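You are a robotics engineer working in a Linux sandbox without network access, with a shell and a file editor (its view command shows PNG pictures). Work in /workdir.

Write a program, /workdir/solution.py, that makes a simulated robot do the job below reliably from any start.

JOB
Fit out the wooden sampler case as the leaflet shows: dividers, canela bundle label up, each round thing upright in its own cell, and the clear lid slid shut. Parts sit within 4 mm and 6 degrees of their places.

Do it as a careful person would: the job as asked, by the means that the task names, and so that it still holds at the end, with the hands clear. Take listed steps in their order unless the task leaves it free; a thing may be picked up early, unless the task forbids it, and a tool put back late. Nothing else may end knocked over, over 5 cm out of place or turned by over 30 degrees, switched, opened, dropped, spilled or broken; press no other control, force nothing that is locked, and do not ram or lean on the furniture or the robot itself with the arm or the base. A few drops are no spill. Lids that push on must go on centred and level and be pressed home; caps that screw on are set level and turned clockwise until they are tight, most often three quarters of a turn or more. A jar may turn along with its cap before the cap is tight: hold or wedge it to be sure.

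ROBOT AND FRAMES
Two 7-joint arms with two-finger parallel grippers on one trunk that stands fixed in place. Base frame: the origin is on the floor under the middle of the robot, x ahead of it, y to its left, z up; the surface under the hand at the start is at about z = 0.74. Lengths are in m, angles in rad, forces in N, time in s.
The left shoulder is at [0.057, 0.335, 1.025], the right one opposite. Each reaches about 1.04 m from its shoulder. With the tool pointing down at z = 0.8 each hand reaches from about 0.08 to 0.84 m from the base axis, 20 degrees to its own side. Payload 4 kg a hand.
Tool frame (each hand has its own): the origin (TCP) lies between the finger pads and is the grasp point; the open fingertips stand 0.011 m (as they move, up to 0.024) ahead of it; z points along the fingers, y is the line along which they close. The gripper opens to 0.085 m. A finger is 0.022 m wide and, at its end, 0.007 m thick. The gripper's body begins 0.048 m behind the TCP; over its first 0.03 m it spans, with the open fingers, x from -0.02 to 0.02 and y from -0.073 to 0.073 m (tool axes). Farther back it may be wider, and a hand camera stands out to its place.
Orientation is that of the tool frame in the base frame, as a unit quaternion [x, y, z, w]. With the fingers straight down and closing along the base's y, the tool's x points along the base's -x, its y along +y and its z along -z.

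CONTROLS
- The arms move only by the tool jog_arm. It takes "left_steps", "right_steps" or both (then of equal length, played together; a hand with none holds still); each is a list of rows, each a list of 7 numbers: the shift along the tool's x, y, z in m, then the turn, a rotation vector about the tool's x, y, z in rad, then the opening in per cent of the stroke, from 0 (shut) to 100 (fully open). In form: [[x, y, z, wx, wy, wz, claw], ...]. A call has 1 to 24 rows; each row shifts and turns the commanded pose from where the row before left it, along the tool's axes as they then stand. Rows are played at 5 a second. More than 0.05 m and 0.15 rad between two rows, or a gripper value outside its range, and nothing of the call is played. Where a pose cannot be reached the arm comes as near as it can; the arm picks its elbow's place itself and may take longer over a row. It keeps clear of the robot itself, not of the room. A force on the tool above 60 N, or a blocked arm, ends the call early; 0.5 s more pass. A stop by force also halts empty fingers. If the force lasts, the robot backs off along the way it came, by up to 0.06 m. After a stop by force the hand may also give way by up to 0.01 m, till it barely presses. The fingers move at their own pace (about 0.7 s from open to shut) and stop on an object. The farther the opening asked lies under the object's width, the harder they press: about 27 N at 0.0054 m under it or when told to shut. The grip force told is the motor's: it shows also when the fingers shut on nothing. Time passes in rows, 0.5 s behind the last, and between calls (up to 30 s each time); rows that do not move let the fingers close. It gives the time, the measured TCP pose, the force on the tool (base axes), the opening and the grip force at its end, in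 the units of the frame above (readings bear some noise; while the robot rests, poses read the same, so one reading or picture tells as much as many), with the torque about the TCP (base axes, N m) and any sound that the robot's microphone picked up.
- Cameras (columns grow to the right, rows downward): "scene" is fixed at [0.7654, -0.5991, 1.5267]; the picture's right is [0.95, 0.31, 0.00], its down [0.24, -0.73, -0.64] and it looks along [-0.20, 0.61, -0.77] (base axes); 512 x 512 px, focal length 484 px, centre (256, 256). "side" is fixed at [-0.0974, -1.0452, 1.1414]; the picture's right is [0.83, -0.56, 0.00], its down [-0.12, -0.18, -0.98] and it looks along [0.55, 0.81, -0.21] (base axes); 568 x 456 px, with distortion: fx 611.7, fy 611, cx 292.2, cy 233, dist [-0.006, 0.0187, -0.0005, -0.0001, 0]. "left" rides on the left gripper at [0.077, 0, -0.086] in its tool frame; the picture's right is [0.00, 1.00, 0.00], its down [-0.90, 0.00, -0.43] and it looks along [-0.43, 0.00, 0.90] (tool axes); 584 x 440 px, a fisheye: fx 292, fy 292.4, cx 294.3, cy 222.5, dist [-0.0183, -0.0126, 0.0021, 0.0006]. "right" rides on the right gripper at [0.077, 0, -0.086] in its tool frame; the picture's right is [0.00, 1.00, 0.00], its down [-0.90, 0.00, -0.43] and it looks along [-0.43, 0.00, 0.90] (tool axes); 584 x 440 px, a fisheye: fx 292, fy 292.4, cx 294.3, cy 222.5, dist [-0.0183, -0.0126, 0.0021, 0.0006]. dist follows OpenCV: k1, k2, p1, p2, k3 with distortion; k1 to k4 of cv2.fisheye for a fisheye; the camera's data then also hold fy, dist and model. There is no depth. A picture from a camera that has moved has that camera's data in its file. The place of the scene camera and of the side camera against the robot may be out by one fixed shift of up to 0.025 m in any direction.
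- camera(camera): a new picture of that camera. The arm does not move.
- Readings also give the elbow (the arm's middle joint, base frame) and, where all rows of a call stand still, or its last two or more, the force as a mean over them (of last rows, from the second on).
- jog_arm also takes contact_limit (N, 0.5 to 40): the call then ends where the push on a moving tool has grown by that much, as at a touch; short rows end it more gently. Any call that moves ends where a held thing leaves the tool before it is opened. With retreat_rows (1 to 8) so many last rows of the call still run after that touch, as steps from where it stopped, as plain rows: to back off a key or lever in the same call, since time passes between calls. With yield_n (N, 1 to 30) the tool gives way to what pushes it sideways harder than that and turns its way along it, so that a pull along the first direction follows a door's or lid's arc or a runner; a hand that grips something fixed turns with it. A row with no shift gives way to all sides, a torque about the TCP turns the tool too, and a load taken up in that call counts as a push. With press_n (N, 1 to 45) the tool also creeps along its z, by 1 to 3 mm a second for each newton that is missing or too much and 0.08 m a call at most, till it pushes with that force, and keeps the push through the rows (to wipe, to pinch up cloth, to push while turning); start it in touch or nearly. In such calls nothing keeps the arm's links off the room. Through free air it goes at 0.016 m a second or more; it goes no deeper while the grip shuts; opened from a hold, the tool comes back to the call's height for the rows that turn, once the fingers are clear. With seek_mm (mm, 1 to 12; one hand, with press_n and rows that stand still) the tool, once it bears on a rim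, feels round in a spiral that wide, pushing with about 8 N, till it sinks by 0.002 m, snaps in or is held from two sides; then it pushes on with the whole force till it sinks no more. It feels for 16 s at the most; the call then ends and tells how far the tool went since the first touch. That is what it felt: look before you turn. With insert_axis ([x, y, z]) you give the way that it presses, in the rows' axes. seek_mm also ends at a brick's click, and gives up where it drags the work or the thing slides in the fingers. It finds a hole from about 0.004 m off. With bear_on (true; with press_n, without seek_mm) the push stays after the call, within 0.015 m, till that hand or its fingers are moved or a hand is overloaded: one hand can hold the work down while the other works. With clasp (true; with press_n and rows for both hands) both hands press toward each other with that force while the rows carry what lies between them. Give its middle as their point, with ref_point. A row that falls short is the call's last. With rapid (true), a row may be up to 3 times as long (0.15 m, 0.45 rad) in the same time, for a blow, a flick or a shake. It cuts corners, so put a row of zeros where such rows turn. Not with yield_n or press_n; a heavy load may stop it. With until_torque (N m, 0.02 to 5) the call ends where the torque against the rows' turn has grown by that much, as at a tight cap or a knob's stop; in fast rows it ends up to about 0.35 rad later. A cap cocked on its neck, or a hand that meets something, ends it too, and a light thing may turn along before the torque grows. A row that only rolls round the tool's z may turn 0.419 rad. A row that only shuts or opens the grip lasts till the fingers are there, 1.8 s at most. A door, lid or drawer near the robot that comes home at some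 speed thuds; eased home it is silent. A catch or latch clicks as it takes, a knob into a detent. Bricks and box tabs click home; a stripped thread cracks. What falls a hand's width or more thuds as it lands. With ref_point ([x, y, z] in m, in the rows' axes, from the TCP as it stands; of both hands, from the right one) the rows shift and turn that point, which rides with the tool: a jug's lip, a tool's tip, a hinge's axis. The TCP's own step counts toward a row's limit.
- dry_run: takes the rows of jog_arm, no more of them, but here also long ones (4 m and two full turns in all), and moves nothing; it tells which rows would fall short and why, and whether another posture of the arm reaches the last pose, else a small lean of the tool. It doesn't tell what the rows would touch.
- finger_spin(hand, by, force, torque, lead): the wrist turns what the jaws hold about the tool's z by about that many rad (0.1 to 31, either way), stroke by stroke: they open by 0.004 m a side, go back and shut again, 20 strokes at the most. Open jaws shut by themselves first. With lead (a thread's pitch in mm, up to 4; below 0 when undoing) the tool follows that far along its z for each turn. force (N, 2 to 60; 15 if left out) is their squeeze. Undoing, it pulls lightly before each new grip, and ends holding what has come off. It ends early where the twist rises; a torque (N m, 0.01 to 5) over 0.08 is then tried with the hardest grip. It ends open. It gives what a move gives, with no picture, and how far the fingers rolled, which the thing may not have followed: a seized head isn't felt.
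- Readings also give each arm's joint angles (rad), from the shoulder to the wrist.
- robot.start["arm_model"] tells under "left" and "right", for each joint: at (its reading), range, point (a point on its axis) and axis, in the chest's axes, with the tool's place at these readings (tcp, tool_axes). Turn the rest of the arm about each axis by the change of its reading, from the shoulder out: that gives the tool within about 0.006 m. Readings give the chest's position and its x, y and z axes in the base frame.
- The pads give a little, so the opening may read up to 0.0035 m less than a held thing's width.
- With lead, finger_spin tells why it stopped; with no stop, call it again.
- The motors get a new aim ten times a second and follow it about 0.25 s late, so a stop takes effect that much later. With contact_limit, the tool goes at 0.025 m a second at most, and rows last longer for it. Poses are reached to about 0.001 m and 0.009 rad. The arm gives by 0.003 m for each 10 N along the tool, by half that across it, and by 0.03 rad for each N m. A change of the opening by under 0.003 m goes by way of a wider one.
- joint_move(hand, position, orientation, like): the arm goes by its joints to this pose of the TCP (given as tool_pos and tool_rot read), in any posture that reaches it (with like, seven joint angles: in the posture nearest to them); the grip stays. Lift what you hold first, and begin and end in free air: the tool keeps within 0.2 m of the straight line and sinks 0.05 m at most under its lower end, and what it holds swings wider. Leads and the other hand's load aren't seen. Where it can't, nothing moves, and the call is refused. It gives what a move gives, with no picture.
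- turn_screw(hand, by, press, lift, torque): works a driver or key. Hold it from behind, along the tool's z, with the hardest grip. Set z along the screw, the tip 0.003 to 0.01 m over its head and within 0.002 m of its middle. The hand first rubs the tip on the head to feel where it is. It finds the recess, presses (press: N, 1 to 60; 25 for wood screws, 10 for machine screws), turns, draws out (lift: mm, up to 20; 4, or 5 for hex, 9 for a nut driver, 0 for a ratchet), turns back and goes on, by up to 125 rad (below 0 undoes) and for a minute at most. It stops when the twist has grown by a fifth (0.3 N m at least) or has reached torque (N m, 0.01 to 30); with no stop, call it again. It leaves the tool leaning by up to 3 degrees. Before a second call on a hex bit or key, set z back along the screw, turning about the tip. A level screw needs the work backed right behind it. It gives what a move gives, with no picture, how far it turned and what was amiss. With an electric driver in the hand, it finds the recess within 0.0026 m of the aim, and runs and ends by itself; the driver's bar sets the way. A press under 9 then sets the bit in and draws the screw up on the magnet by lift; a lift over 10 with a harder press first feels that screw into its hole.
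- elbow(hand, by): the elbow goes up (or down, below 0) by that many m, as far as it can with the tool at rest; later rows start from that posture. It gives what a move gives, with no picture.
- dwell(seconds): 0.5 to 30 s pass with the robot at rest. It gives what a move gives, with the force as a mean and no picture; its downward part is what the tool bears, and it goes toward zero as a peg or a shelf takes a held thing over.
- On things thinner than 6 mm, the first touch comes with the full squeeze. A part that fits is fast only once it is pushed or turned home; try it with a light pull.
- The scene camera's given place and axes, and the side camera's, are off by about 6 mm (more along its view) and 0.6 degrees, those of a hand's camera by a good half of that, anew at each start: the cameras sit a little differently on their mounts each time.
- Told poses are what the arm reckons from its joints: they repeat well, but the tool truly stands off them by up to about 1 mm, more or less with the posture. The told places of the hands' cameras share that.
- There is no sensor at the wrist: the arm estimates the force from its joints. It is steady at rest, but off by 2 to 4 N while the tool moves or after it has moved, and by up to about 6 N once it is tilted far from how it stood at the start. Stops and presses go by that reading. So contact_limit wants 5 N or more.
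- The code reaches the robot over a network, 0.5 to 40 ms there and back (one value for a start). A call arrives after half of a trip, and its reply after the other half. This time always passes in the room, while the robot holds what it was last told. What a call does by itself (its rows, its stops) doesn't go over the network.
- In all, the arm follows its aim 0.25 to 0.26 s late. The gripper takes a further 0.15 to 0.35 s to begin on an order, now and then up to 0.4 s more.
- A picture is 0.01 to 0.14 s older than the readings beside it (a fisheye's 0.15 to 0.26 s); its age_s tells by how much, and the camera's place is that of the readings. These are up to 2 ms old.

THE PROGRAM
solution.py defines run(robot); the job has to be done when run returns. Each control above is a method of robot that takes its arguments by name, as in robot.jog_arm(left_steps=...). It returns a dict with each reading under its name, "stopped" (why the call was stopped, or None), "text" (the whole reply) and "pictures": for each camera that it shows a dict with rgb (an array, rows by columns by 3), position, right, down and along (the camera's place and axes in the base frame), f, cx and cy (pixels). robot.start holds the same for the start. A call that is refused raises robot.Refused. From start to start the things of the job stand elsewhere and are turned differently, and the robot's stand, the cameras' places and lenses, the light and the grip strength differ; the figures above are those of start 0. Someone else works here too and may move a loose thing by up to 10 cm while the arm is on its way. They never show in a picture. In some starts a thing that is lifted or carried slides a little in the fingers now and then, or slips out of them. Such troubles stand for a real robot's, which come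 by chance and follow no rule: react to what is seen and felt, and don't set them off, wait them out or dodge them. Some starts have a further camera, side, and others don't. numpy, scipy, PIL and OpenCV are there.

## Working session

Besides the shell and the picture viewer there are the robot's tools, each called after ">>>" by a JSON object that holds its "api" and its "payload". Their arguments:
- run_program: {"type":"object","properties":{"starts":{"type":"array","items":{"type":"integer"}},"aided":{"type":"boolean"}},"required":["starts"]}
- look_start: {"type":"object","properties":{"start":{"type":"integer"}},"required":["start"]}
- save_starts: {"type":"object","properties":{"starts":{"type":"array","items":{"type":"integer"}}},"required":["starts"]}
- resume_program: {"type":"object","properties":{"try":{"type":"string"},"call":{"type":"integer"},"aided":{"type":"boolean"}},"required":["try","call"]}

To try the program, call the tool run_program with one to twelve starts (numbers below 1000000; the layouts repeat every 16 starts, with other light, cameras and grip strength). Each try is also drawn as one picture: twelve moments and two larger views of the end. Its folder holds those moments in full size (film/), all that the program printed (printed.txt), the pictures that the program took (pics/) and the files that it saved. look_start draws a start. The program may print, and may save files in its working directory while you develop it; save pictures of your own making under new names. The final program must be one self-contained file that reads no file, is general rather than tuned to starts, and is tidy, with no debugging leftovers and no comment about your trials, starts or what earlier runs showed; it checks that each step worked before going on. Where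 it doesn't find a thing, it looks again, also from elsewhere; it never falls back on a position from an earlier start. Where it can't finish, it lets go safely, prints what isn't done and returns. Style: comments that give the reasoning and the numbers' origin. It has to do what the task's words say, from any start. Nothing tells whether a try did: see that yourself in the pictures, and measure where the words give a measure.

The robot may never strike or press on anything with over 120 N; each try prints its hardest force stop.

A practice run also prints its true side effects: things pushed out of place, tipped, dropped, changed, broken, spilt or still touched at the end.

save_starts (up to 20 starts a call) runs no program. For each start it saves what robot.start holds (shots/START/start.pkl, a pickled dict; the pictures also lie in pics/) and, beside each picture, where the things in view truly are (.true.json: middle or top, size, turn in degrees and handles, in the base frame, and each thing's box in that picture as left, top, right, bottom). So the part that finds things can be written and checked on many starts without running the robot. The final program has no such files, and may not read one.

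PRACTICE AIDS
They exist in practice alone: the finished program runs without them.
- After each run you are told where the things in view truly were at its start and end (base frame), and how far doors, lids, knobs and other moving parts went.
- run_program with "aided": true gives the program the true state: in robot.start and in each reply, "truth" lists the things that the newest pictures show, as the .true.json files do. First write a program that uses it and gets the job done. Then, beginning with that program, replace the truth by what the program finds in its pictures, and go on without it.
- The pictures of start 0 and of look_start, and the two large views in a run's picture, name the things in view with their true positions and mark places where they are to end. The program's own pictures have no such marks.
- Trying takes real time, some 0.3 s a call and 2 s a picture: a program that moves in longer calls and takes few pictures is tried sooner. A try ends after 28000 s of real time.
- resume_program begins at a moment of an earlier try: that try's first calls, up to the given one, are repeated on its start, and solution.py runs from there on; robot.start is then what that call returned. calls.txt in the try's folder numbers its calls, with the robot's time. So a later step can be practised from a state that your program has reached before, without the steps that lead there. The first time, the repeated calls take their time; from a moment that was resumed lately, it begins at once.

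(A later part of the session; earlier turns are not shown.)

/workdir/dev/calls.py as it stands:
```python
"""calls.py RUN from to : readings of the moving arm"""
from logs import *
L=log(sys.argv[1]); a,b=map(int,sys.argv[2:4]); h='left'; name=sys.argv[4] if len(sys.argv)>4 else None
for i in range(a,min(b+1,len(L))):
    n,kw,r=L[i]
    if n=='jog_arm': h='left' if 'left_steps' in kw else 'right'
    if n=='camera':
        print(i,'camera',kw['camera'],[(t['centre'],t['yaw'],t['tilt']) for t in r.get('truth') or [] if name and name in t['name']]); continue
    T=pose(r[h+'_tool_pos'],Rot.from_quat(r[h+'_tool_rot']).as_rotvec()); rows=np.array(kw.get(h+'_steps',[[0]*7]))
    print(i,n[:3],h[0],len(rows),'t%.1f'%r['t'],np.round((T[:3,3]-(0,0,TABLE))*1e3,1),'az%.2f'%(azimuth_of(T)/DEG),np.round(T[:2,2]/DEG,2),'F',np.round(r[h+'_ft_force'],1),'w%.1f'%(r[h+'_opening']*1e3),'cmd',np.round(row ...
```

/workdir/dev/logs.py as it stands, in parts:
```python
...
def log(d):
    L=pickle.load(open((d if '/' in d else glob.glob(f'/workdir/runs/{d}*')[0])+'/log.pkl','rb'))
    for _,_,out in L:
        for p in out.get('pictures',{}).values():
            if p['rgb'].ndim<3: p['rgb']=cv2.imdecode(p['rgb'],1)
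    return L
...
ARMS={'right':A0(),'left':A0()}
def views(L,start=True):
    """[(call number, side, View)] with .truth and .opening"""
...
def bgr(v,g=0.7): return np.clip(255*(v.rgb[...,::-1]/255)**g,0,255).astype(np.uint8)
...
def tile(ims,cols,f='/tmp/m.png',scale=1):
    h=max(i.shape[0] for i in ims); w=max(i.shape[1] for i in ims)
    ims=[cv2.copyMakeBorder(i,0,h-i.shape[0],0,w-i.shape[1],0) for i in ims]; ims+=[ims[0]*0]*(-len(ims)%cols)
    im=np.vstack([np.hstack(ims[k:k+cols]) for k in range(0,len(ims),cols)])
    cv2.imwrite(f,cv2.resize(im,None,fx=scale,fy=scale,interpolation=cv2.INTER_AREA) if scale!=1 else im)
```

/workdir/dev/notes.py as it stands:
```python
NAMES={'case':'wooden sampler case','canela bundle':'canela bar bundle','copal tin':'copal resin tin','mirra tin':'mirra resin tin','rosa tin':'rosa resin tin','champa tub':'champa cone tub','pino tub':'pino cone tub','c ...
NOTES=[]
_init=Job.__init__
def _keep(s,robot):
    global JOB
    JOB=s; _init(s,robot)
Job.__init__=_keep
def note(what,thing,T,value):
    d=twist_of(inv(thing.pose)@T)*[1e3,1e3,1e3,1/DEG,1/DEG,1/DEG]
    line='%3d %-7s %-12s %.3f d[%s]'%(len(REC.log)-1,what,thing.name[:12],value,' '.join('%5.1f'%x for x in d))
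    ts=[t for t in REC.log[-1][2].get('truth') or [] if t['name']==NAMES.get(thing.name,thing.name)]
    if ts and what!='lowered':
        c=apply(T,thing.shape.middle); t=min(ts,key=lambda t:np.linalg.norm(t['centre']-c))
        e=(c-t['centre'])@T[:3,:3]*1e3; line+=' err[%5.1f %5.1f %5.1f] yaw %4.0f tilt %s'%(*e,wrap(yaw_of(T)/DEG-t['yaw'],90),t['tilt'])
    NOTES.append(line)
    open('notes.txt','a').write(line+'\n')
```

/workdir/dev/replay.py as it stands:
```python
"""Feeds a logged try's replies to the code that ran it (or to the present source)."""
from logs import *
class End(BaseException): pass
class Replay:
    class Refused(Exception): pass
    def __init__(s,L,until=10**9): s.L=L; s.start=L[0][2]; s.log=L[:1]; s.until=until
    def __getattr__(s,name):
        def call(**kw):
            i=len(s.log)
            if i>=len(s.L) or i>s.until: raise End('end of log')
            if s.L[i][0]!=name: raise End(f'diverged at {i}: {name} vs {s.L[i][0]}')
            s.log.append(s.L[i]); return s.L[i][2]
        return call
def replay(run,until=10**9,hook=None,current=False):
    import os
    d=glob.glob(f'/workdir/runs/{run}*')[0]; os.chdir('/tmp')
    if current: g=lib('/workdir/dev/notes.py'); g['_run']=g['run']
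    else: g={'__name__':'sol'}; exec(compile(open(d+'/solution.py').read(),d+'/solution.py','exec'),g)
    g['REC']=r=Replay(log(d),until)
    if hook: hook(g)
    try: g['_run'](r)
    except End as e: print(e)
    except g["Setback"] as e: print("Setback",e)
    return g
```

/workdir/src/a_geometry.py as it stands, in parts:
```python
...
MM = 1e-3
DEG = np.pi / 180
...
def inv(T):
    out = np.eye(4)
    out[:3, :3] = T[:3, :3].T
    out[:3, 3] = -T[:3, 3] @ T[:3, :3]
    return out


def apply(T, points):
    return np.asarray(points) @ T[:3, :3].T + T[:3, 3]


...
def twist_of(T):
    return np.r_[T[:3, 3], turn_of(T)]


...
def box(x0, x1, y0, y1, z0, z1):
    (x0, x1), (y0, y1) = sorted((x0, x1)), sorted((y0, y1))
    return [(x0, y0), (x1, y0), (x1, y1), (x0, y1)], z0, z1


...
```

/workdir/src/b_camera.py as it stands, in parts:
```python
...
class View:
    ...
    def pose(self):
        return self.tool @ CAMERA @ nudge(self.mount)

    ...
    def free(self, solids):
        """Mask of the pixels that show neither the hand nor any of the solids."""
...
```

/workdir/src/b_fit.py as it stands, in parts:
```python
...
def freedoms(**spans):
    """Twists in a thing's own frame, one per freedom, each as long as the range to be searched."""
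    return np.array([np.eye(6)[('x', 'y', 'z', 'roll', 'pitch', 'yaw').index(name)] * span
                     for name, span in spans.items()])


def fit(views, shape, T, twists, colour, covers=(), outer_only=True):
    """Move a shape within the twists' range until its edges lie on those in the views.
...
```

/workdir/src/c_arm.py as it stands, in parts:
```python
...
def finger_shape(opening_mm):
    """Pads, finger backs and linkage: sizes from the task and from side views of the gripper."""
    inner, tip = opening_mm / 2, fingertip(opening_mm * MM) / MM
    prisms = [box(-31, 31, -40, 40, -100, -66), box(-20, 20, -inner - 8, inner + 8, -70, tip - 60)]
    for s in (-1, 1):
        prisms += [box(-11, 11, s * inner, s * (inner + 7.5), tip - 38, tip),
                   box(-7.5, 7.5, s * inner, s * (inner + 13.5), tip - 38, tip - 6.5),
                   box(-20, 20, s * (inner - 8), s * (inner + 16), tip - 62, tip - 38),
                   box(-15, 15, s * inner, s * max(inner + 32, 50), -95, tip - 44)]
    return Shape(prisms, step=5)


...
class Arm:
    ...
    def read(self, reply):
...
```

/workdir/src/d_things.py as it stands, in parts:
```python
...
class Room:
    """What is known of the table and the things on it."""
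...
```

```bash
cd /workdir/dev && cat ../runs/015_start5*/notes.txt; python3 calls.py ../runs/015_start55 40 60 sampler | cut -c1-150;  python3 calls.py ../runs/015_start55 40 60 lid | grep camera; python3 calls.py ../runs/015_start51 36 50 lid| cut -c1-250; python3 - <<'E'
import sys; sys.path.insert(0,'.')
from logs import *
ims=[]
for d,ns in (('55',(7,8,10)),('51',(7,8,10))):
    L=log('../runs/015_start'+d); V=[v for v in views(L,False) if v.n>33]
    for v in [V[k] for k in (4,6,9)]:
        im=bgr(v); cv2.putText(im,d+' '+str(v.n),(4,20),0,.7,(0,255,255),2); ims.append(im)
tile(ims,3)
E
```

```text
 26 watch   lid          0.943 d[  0.2   0.1   0.0   0.0   0.0  -0.0] err[  0.4   1.3   0.2] yaw    0 tilt 0
 32 watch   case         0.804 d[  0.6   0.4   0.0   0.0   0.0  -0.5] err[  0.3   0.9   0.0] yaw   -0 tilt 0
 32 load    lid          0.991 d[  0.4  -0.0   0.0   0.0   0.0   0.0] err[  0.0   1.6   0.1] yaw    0 tilt 0
 34 watch   case         0.927 d[ -0.6   0.6   0.0   0.0   0.0   0.2] err[ -0.3   1.5   0.0] yaw    0 tilt 0
 34 load    lid          0.985 d[  0.0  -0.0   0.0   0.0   0.0   0.0] err[  0.3   0.9   0.2] yaw    0 tilt 0
 36 watch   case         0.873 d[  0.2   0.6   0.0   0.0   0.0  -0.1] err[ -0.0   2.1   0.0] yaw   -0 tilt 0
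 36 load    lid          0.990 d[  0.0   0.0   0.0   0.0   0.0   0.0] err[  0.4   1.6   0.8] yaw    0 tilt 0
 38 load    lid          0.452 d[  3.9   0.0   0.0   0.0   0.0   0.0] err[  4.4   1.3   7.9] yaw    0 tilt 1
 28 watch   lid          0.735 d[  0.1  -0.6   0.0   0.0   0.0  -0.4] err[  0.5   1.0   0.2] yaw    0 tilt 0
 34 watch   case         0.756 d[  1.1  -0.6   0.0   0.0   0.0   0.0] err[  1.4  -0.4   0.0] yaw   -0 tilt 0
 34 load    lid          0.973 d[  0.5   0.0   0.0   0.0   0.0   0.0] err[  1.1   0.3   0.5] yaw   -0 tilt 0
 36 watch   case         0.827 d[ -0.3   0.2   0.0   0.0   0.0   0.1] err[  1.1  -0.2   0.0] yaw   -0 tilt 0
 36 load    lid          0.981 d[  0.0   0.0  -0.0   0.0   0.0   0.0] err[  1.3   0.6  -0.1] yaw   -0 tilt 0
 38 watch   case         0.696 d[ -0.3  -0.3   0.0   0.0   0.0   0.2] err[  0.8  -0.5   0.0] yaw    0 tilt 0
 38 load    lid          0.973 d[ -0.0   0.0   0.0   0.0   0.0   0.0] err[  1.8   0.9  -0.4] yaw    0 tilt 0
 41 load    lid          0.973 d[ -0.0   0.0   0.0   0.0   0.0   0.0] err[  1.5   1.1   0.5] yaw    0 tilt 0
40 jog r 3 t72.9 [323.5  12.1  90.2] az90.16 [0.24 0.08] F [-0.1  0.4 -1.7] w14.8 cmd [-0.8 -0.9 -0. ]  
41 camera right [([0.545, 0.013, 0.768], -90.0, 0)]
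42 jog r 7 t74.9 [323.   11.7  75.4] az90.16 [0.24 0.08] F [-0.1 -1.5  0.3] w14.8 cmd [-0.  -0.  14.3]  
43 camera right [([0.545, 0.013, 0.768], -90.0, 0)]
44 jog r 7 t76.9 [338.   12.6  75.3] az90.16 [0.24 0.08] F [ 0.1 -0.6 -1.4] w14.8 cmd [ 0. 15.  0.]  
45 camera right [([0.545, 0.013, 0.768], -90.0, 0)]
46 jog r 10 t79.5 [367.9  12.2  75.7] az90.16 [0.24 0.08] F [-1.5  0.6 -1.1] w14.8 cmd [ 0.1 30.   0. ]  
47 camera right [([0.546, 0.013, 0.768], -90.0, 0)]
48 jog r 15 t83.1 [418.5  12.3  75.9] az90.16 [0.24 0.08] F [-1.9  1.3 -1.4] w14.8 cmd [ 0.1 50.   0.1]  
49 camera right [([0.547, 0.013, 0.768], -91.0, 0)]
50 jog r 12 t86.1 [458.7  12.7  75.2] az90.16 [0.24 0.08] F [-2.3  1.7 -0.8] w14.8 cmd [ 0.1 40.   0.1]  
51 camera right [([0.548, 0.013, 0.768], -90.0, 0)]
52 jog r 6 t87.9 [469.2  12.4  75.3] az90.16 [0.24 0.08] F [-2.7  0.2  0.8] w14.8 cmd [ 0. 11.  0.]  
53 camera right [([0.548, 0.013, 0.768], -90.0, 0)]
54 jog r 4 t89.3 [472.1  12.6  76. ] az90.16 [0.24 0.08] F [-2.2 -1.1 -0.9] w14.8 cmd [0. 3. 0.]  
55 camera right [([0.549, 0.013, 0.768], -90.0, 0)]
56 jog r 1 t90.6 [471.9  12.7  75.9] az90.16 [0.24 0.08] F [-1.2 -1.3  0.4] w17.1 cmd [0. 0. 0.]  
57 jog r 3 t91.8 [472.   12.4  89.9] az90.16 [0.32 0.16] F [ 0.   0.3 -2.3] w17.1 cmd [  0.    0.  -13.4]  
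58 jog r 7 t93.7 [472.3  12.  129.2] az90.16 [0.24 0.08] F [-1.2  1.8  0.7] w17.1 cmd [  0.    0.1 -40. ]  
59 camera right [([0.549, 0.013, 0.768], -90.0, 0)]
41 camera right [([0.394, 0.013, 0.81], -90.0, 0)]
43 camera right [([0.394, 0.012, 0.796], -90.0, 0)]
45 camera right [([0.409, 0.013, 0.795], -90.0, 0)]
47 camera right [([0.439, 0.013, 0.796], -90.0, 0)]
49 camera right [([0.489, 0.013, 0.796], -90.0, 0)]
51 camera right [([0.529, 0.013, 0.795], -90.0, 0)]
53 camera right [([0.54, 0.013, 0.796], -90.0, 0)]
55 camera right [([0.543, 0.013, 0.796], -90.0, 0)]
59 camera right [([0.543, 0.013, 0.795], -90.0, 0)]
36 camera right [([0.409, 0.023, 0.855], -94.0, 0)]
37 jog r 8 t69.4 [340.   27.9  90.4] az86.11 [-0.09 -0.24] F [ 1.1 -0.3  2. ] w14.7 cmd [ 0.1  0.9 45.6]  
38 camera right [([0.41, 0.023, 0.802], -94.0, 1)]
39 jog r 7 t71.4 [340.2  28.2  77.5] az86.19 [0.57 0.06] F [0.1 0.7 3.8] w14.7 cmd [ 0.  0. 14.]  
40 camera right [([0.411, 0.023, 0.793], -94.0, 2)]
41 jog r 7 t73.4 [355.5  27.   77. ] az86.11 [ 0.16 -0.01] F [-0.6 -1.2  0.4] w15.2 cmd [-0. 15. -0.]  
42 camera right [([0.425, 0.022, 0.793], -94.0, 2)]
43 jog r 10 t76.0 [384.4  25.   77.3] az86.11 [ 0. -0.] F [-2.9  0.4  1.8] w15.2 cmd [-0.1 30.  -0. ]  
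44 camera right [([0.454, 0.02, 0.793], -94.0, 2)]
45 jog r 15 t78.5 [414.2  22.9  77.3] az86.19 [ 0. -0.] F [ 1.8 -0.5  0.9] w15.2 cmd [-0.1 50.  -0. ] stopped in row 10 (right hand): the force on the tool changed by as much as was asked; the commanded pose now lies on the row's line, as far along a
46 camera right [([0.484, 0.018, 0.793], -94.0, 2)]
47 jog r 12 t80.0 [414.5  22.8  77.5] az86.11 [ 0. -0.] F [ 2.7 -0.7  1.6] w15.2 cmd [-0.2 40.   0. ] stopped in row 4 (right hand): the force on the tool changed by as much as was asked; the commanded pose now lies on the row's line, as far along as
48 camera right [([0.484, 0.018, 0.793], -94.0, 2)]
49 jog r 6 t81.5 [419.2  22.8  77.7] az86.11 [ 0.16 -0.01] F [3.9 0.4 0.8] w15.2 cmd [-0. 11.  0.] stopped in row 5 (right hand): the force on the tool changed by as much as was asked; the commanded pose now lies on the row's line, as far along as th
50 camera right [([0.489, 0.018, 0.794], -94.0, 2)]
```

View /tmp/m.png

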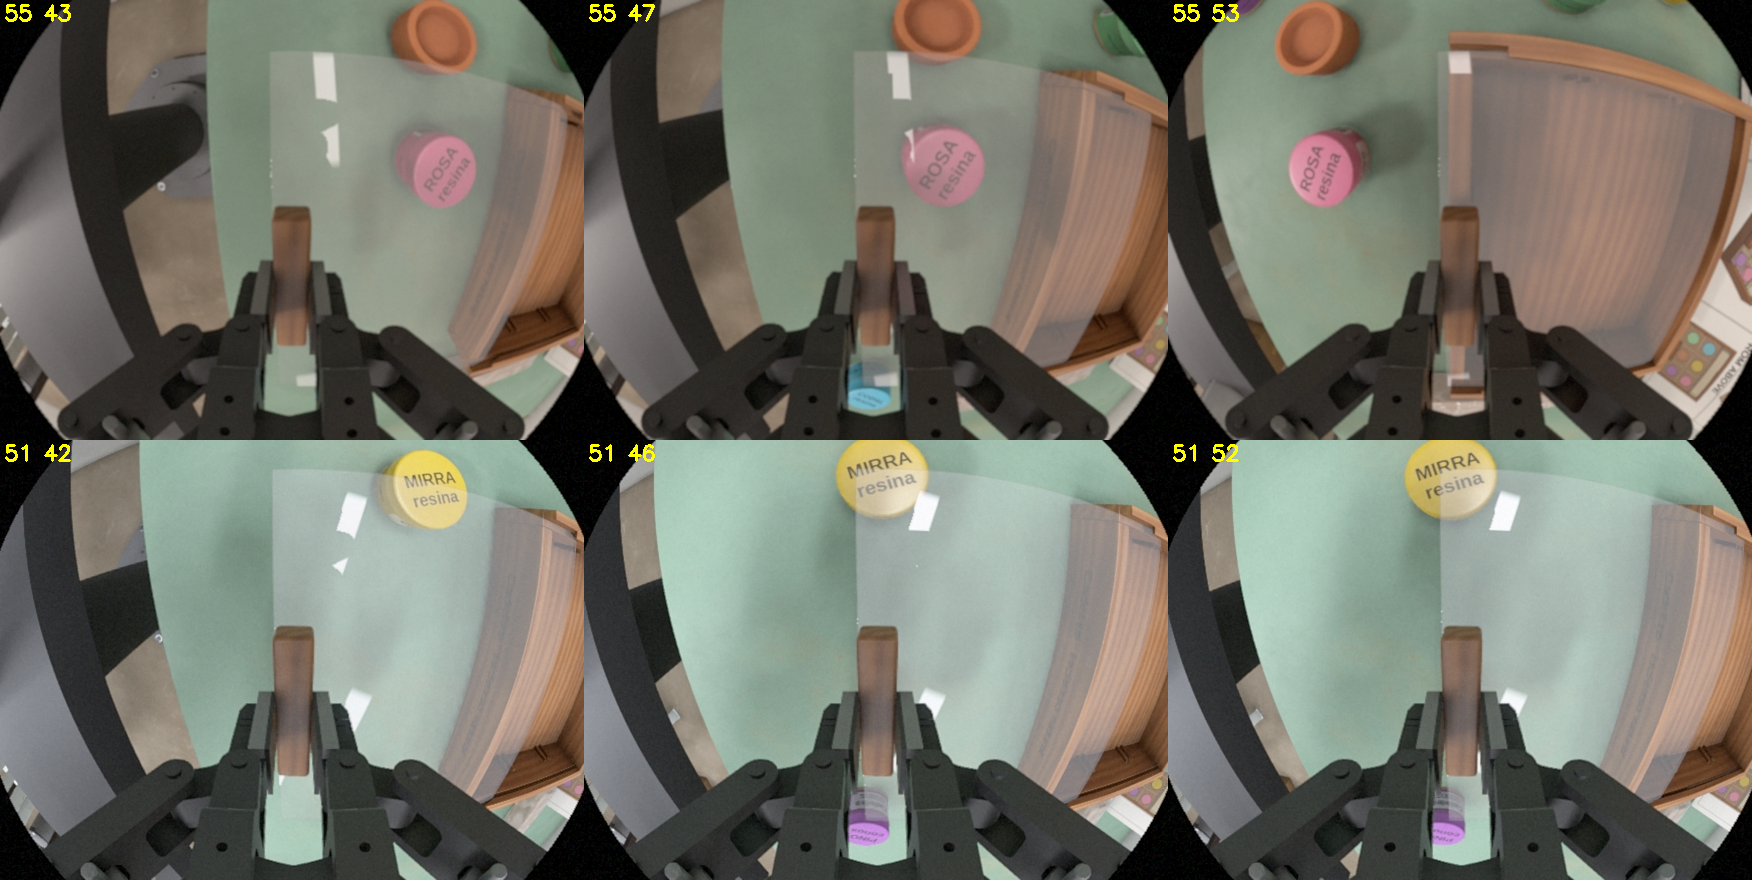

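```bash
cd /workdir/dev && cat > a.py <<'E'
from logs import *
ims=[]
L=log('010'); V={v.n:v for v in views(L,False)}
L2=log('015_start51'); V2={v.n:v for v in views(L2,False)}
ARMS['right'].mount[:]=np.array([ 0.066,2.776,9.979,4.335,2.846,-1.424])*1e-3
for v in (V[44],V[126],V[275],V[441],V2[36],V2[38]):
    im=bgr(v,.6); 
    if v in (V2[36],V2[38]):
        m=v.free([]); im[(cv2.Canny(np.uint8(m*255),50,100)>0)]=(255,0,255)
    ims.append(cv2.resize(im[90:440,140:450],None,fx=2,fy=2,interpolation=cv2.INTER_CUBIC))
tile(ims,3)
E
python3 a.py
```

```text
(no output)
```

View /tmp/m.png

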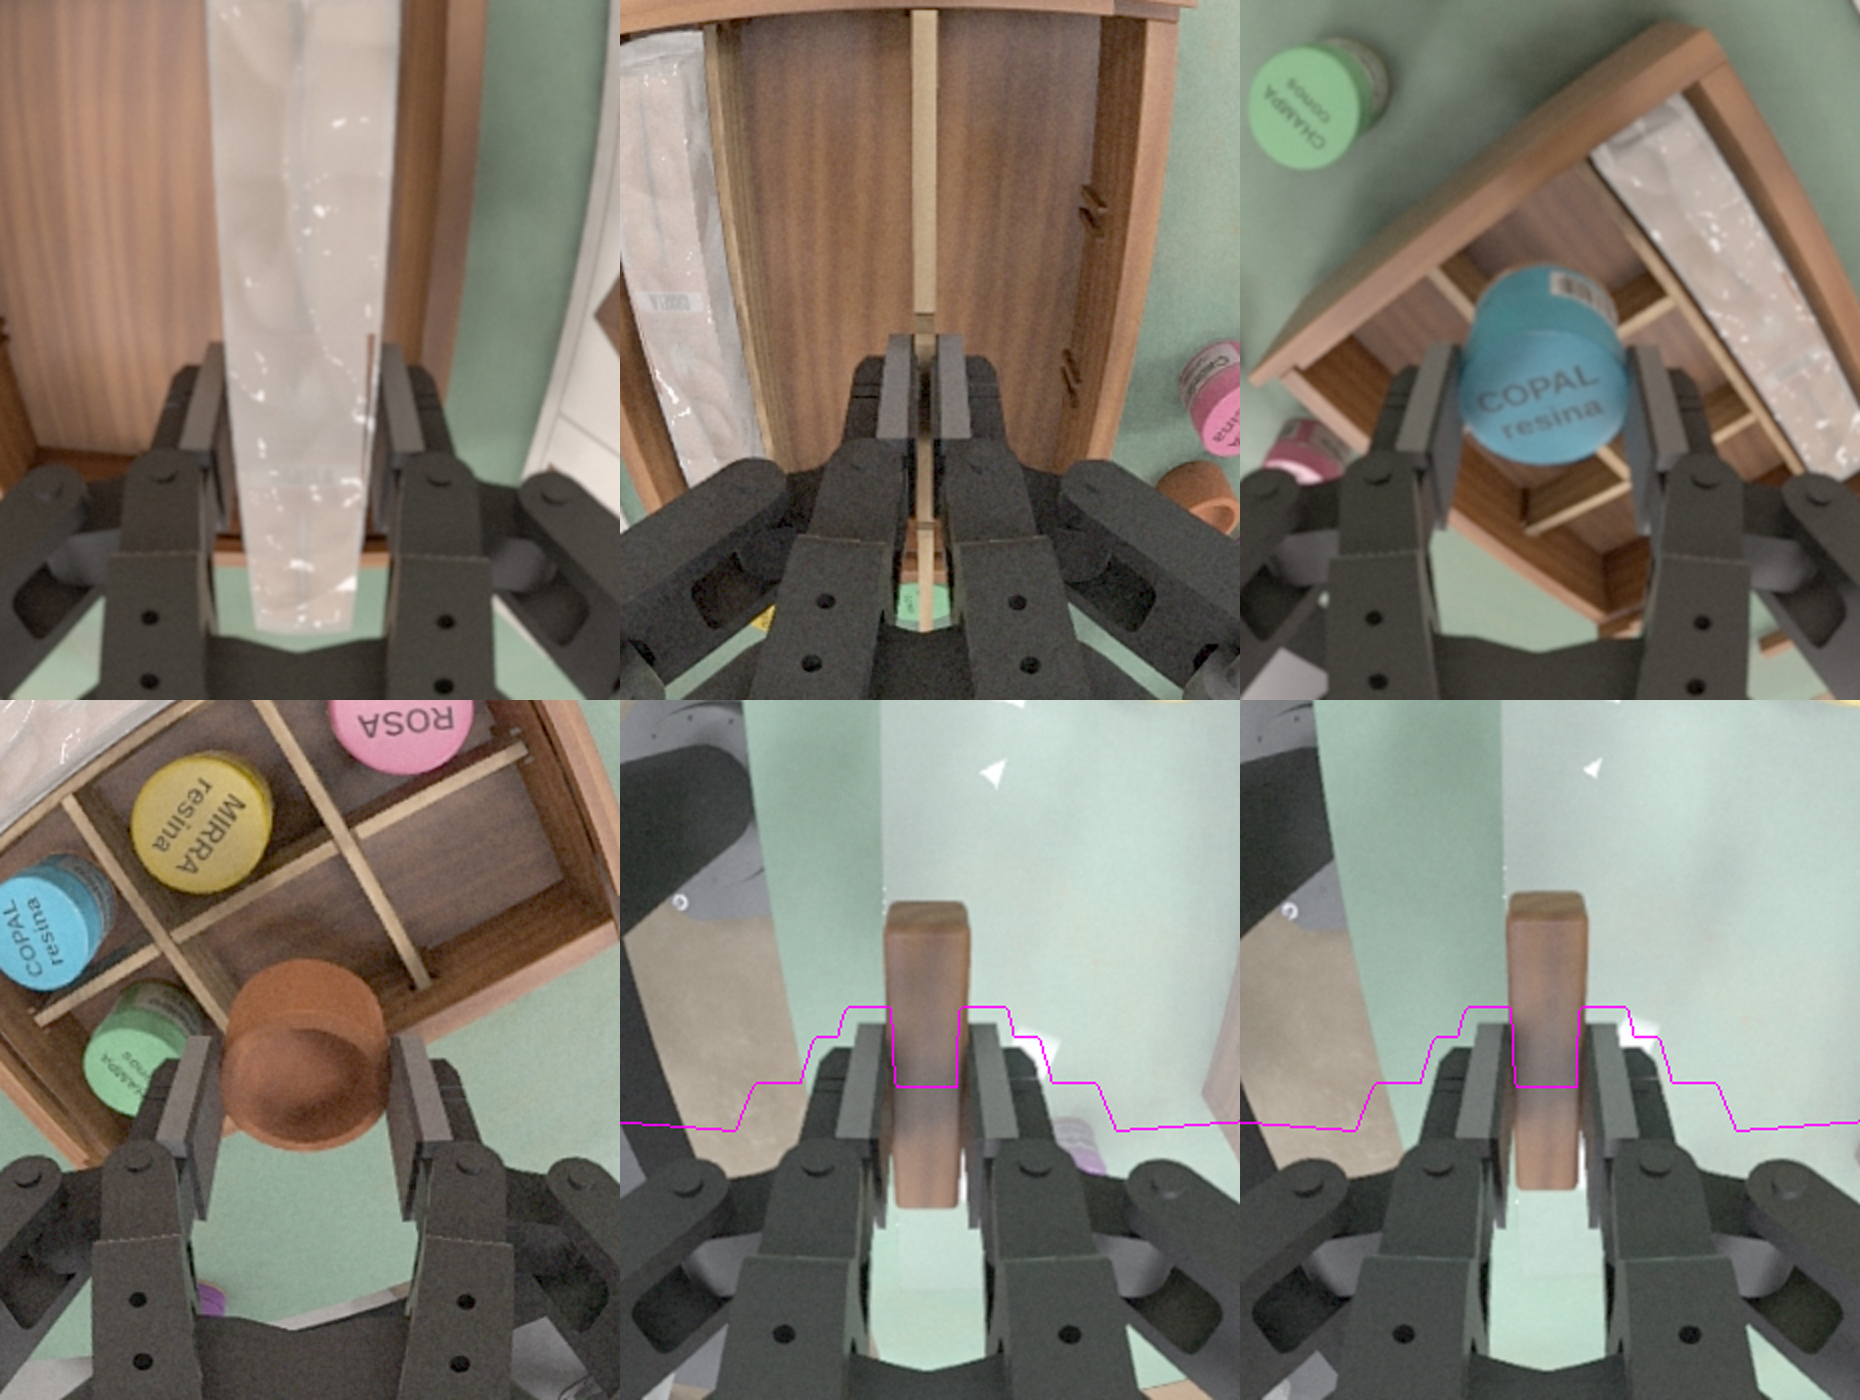

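```bash
cd /workdir && python3 - <<'E'
s=open('src/c_arm.py').read()
s=s.replace("box(-20, 20, -inner - 8, inner + 8, -70, tip - 60)]","box(-20, 20, -inner - 8, inner + 8, -70, -58)]")
s=s.replace('''                   box(-20, 20, s * (inner - 8), s * (inner + 16), tip - 62, tip - 38),
''','''                   box(-20, 20, s * inner, s * (inner + 16), -70, tip - 38),
                   box(-20, 20, s * (0.6 * inner + 1), s * (inner + 16), -70, tip - 50),
''')
open('src/c_arm.py','w').write(s)
E
cd dev; cat > a.py <<'E'
from replay import *
import time
for run,ns in (('010',None),('015_start51',None)):
    rows=[]
    def hook(g):
        old=g['Job'].check_load
        def cl(s,arm,view):
            n=len(g['REC'].log)-1; part=arm.load
            rows.append((n,part.name,arm.side,part.pose.copy(),arm.mount.copy(),arm.grasp.copy())); old(s,arm,view)
        g['Job'].check_load=cl
    g=replay(run,hook=hook)
    L=log(run); V={v.n:v for v in views(L,False)}; R=Room(); P={p.name:p for p in R.parts}
    for n,name,side,T,mount,grasp in rows:
        v=V[n]; ARMS[side].mount[:]=mount; part=P[name]
        ts=[t for t in v.truth if t['name']==g['NAMES'].get(name,name)]
        out=f'{n} {name[:10]:10}'
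        for tw in (freedoms(x=4*MM,z=10*MM),freedoms(x=4*MM,z=10*MM,pitch=6*DEG)):
            F,a=fit([v],part.look,T,tw,part.colour,outer_only=part in R.dividers)
            c=apply(F,part.shape.middle); t=min(ts,key=lambda t:np.linalg.norm(t['centre']-c))
            out+=' | %.2f d %s e %s'%(a,np.round(twist_of(inv(T)@F)[[0,2,4]]*(1e3,1e3,1/DEG),1),np.round(((c-t['centre'])@F[:3,:3]*1e3)[[0,2]],1))
        print(out,t['tilt'])
E
python3 a.py | grep '|'
```

```text
44 canela bun | 0.95 d [-0.4 -0.8  0. ] e [-1.4 -0.9] | 0.98 d [-0.3 -0.8 -0.2] e [-1.4 -0.9] 0
57 canela bun | 0.93 d [ 0.1 -0.8  0. ] e [-1.2 -0.9] | 0.96 d [ 0.1 -0.7 -0.2] e [-1.2 -0.8] 1
91 plain long | 0.65 d [ -0.3 -10.8   0. ] e [  0.  -10.7] | 0.65 d [-0.9 -3.1  1.7] e [-0.2 -3. ] 2
100 plain long | 0.71 d [ -0.3 -21.3   0. ] e [ -0.3 -21.4] | 0.68 d [ -3.1 -19.   10.5] e [  2.5 -19.1] 2
126 slotted lo | 0.97 d [ 0.3 -0.1  0. ] e [ 0.8 -0.2] | 0.99 d [-0.1 -1.7  1. ] e [ 0.7 -1.8] 0
137 slotted lo | 0.75 d [ 1.5 15.9  0. ] e [ 0.5 18. ] | 0.85 d [ 2.6  6.5 -8.1] e [1.1 8.4] 16
174 left short | 0.88 d [3.1 2.8 0. ] e [2.4 2.8] | 0.92 d [ 1.4 -1.4  5.3] e [ 1.9 -1.2] 0
187 left short | 0.88 d [ 4.  -2.4  0. ] e [ 3.4 -2.9] | 0.97 d [ 2.2 -0.8  5.2] e [ 2.7 -1.1] 0
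224 right shor | 0.90 d [3.2 3.4 0. ] e [3.4 3.5] | 0.93 d [ 1.3 -1.3  6. ] e [ 2.9 -1. ] 0
237 right shor | 0.98 d [0.7 0.8 0. ] e [0.1 0.2] | 0.98 d [-0.7 -2.4  3.7] e [-0.4 -3. ] 0
275 copal tin  | 0.78 d [-1.5 -1.3  0. ] e [-2.1 -2. ] | 0.80 d [-3.  -2.3  1.3] e [-3.2 -3.1] 1
288 copal tin  | 0.90 d [-0.8 -0.9  0. ] e [-1.8 -1.4] | 0.95 d [-2.8 -2.3  1.7] e [-3.3 -2.9] 1
320 mirra tin  | 0.94 d [-2.2 -2.   0. ] e [-1.8 -1.7] | 0.95 d [-3.8 -3.2  1.4] e [-3.  -2.9] 1
328 mirra tin  | 0.95 d [-1.8 -1.9  0. ] e [-1.5 -1.9] | 0.98 d [-3.  -2.8  1.1] e [-2.3 -2.8] 0
360 rosa tin   | 0.84 d [-1.4 -1.7  0. ] e [-2.3 -1.4] | 0.84 d [-1.7 -1.9  0.3] e [-2.6 -1.7] 0
369 rosa tin   | 0.91 d [-1.3 -1.   0. ] e [-1.3 -1.3] | 0.95 d [-3.  -2.2  1.5] e [-2.5 -2.6] 0
403 champa tub | 0.80 d [-2.9 -1.2  0. ] e [-2.3 -1.1] | 0.80 d [-3.4 -1.4  0.2] e [-2.7 -1.3] 0
412 champa tub | 0.85 d [-2.3 -1.2  0. ] e [-1.7 -0.9] | 0.85 d [-2.8 -1.4  0.2] e [-2.1 -1.1] 0
441 clay burne | 0.65 d [-2.1 -2.3  0. ] e [-1.7 -2.6] | 0.64 d [-3.1 -4.4 -5.3] e [-4.5 -4.3] 1
454 clay burne | 0.56 d [-2.6 -2.5  0. ] e [-1.6 -2.2] | 0.56 d [-5.  -5.6 -4.1] e [-5.3 -5. ] 0
485 pino tub   | 0.89 d [-3.3 -1.4  0. ] e [-2.8 -2. ] | 0.89 d [-3.5 -1.5  0.1] e [-2.9 -2.1] 1
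498 pino tub   | 0.93 d [-2.4 -1.2  0. ] e [-2.3 -1.1] | 0.93 d [-3.1 -1.6  0.3] e [-2.9 -1.5] 0
32 lid        | 0.92 d [ 0.7 -1.   0. ] e [ 0.4 -0.9] | 0.93 d [ 0.4 -0.6  0.7] e [ 0.2 -0.5] 0
34 lid        | 0.91 d [ 0.3 -1.   0. ] e [ 0.7 -0.8] | 0.92 d [ 0.  -0.6  0.7] e [ 0.5 -0.4] 0
36 lid        | 0.93 d [ 0.3 -1.   0. ] e [ 0.7 -0.2] | 0.93 d [-0.  -0.5  0.9] e [0.5 0.3] 0
38 lid        | 0.96 d [ 0.7 -7.2  0. ] e [1.1 0.6] | 0.96 d [ 0.2 -6.7  0.8] e [0.7 1.2] 1
```

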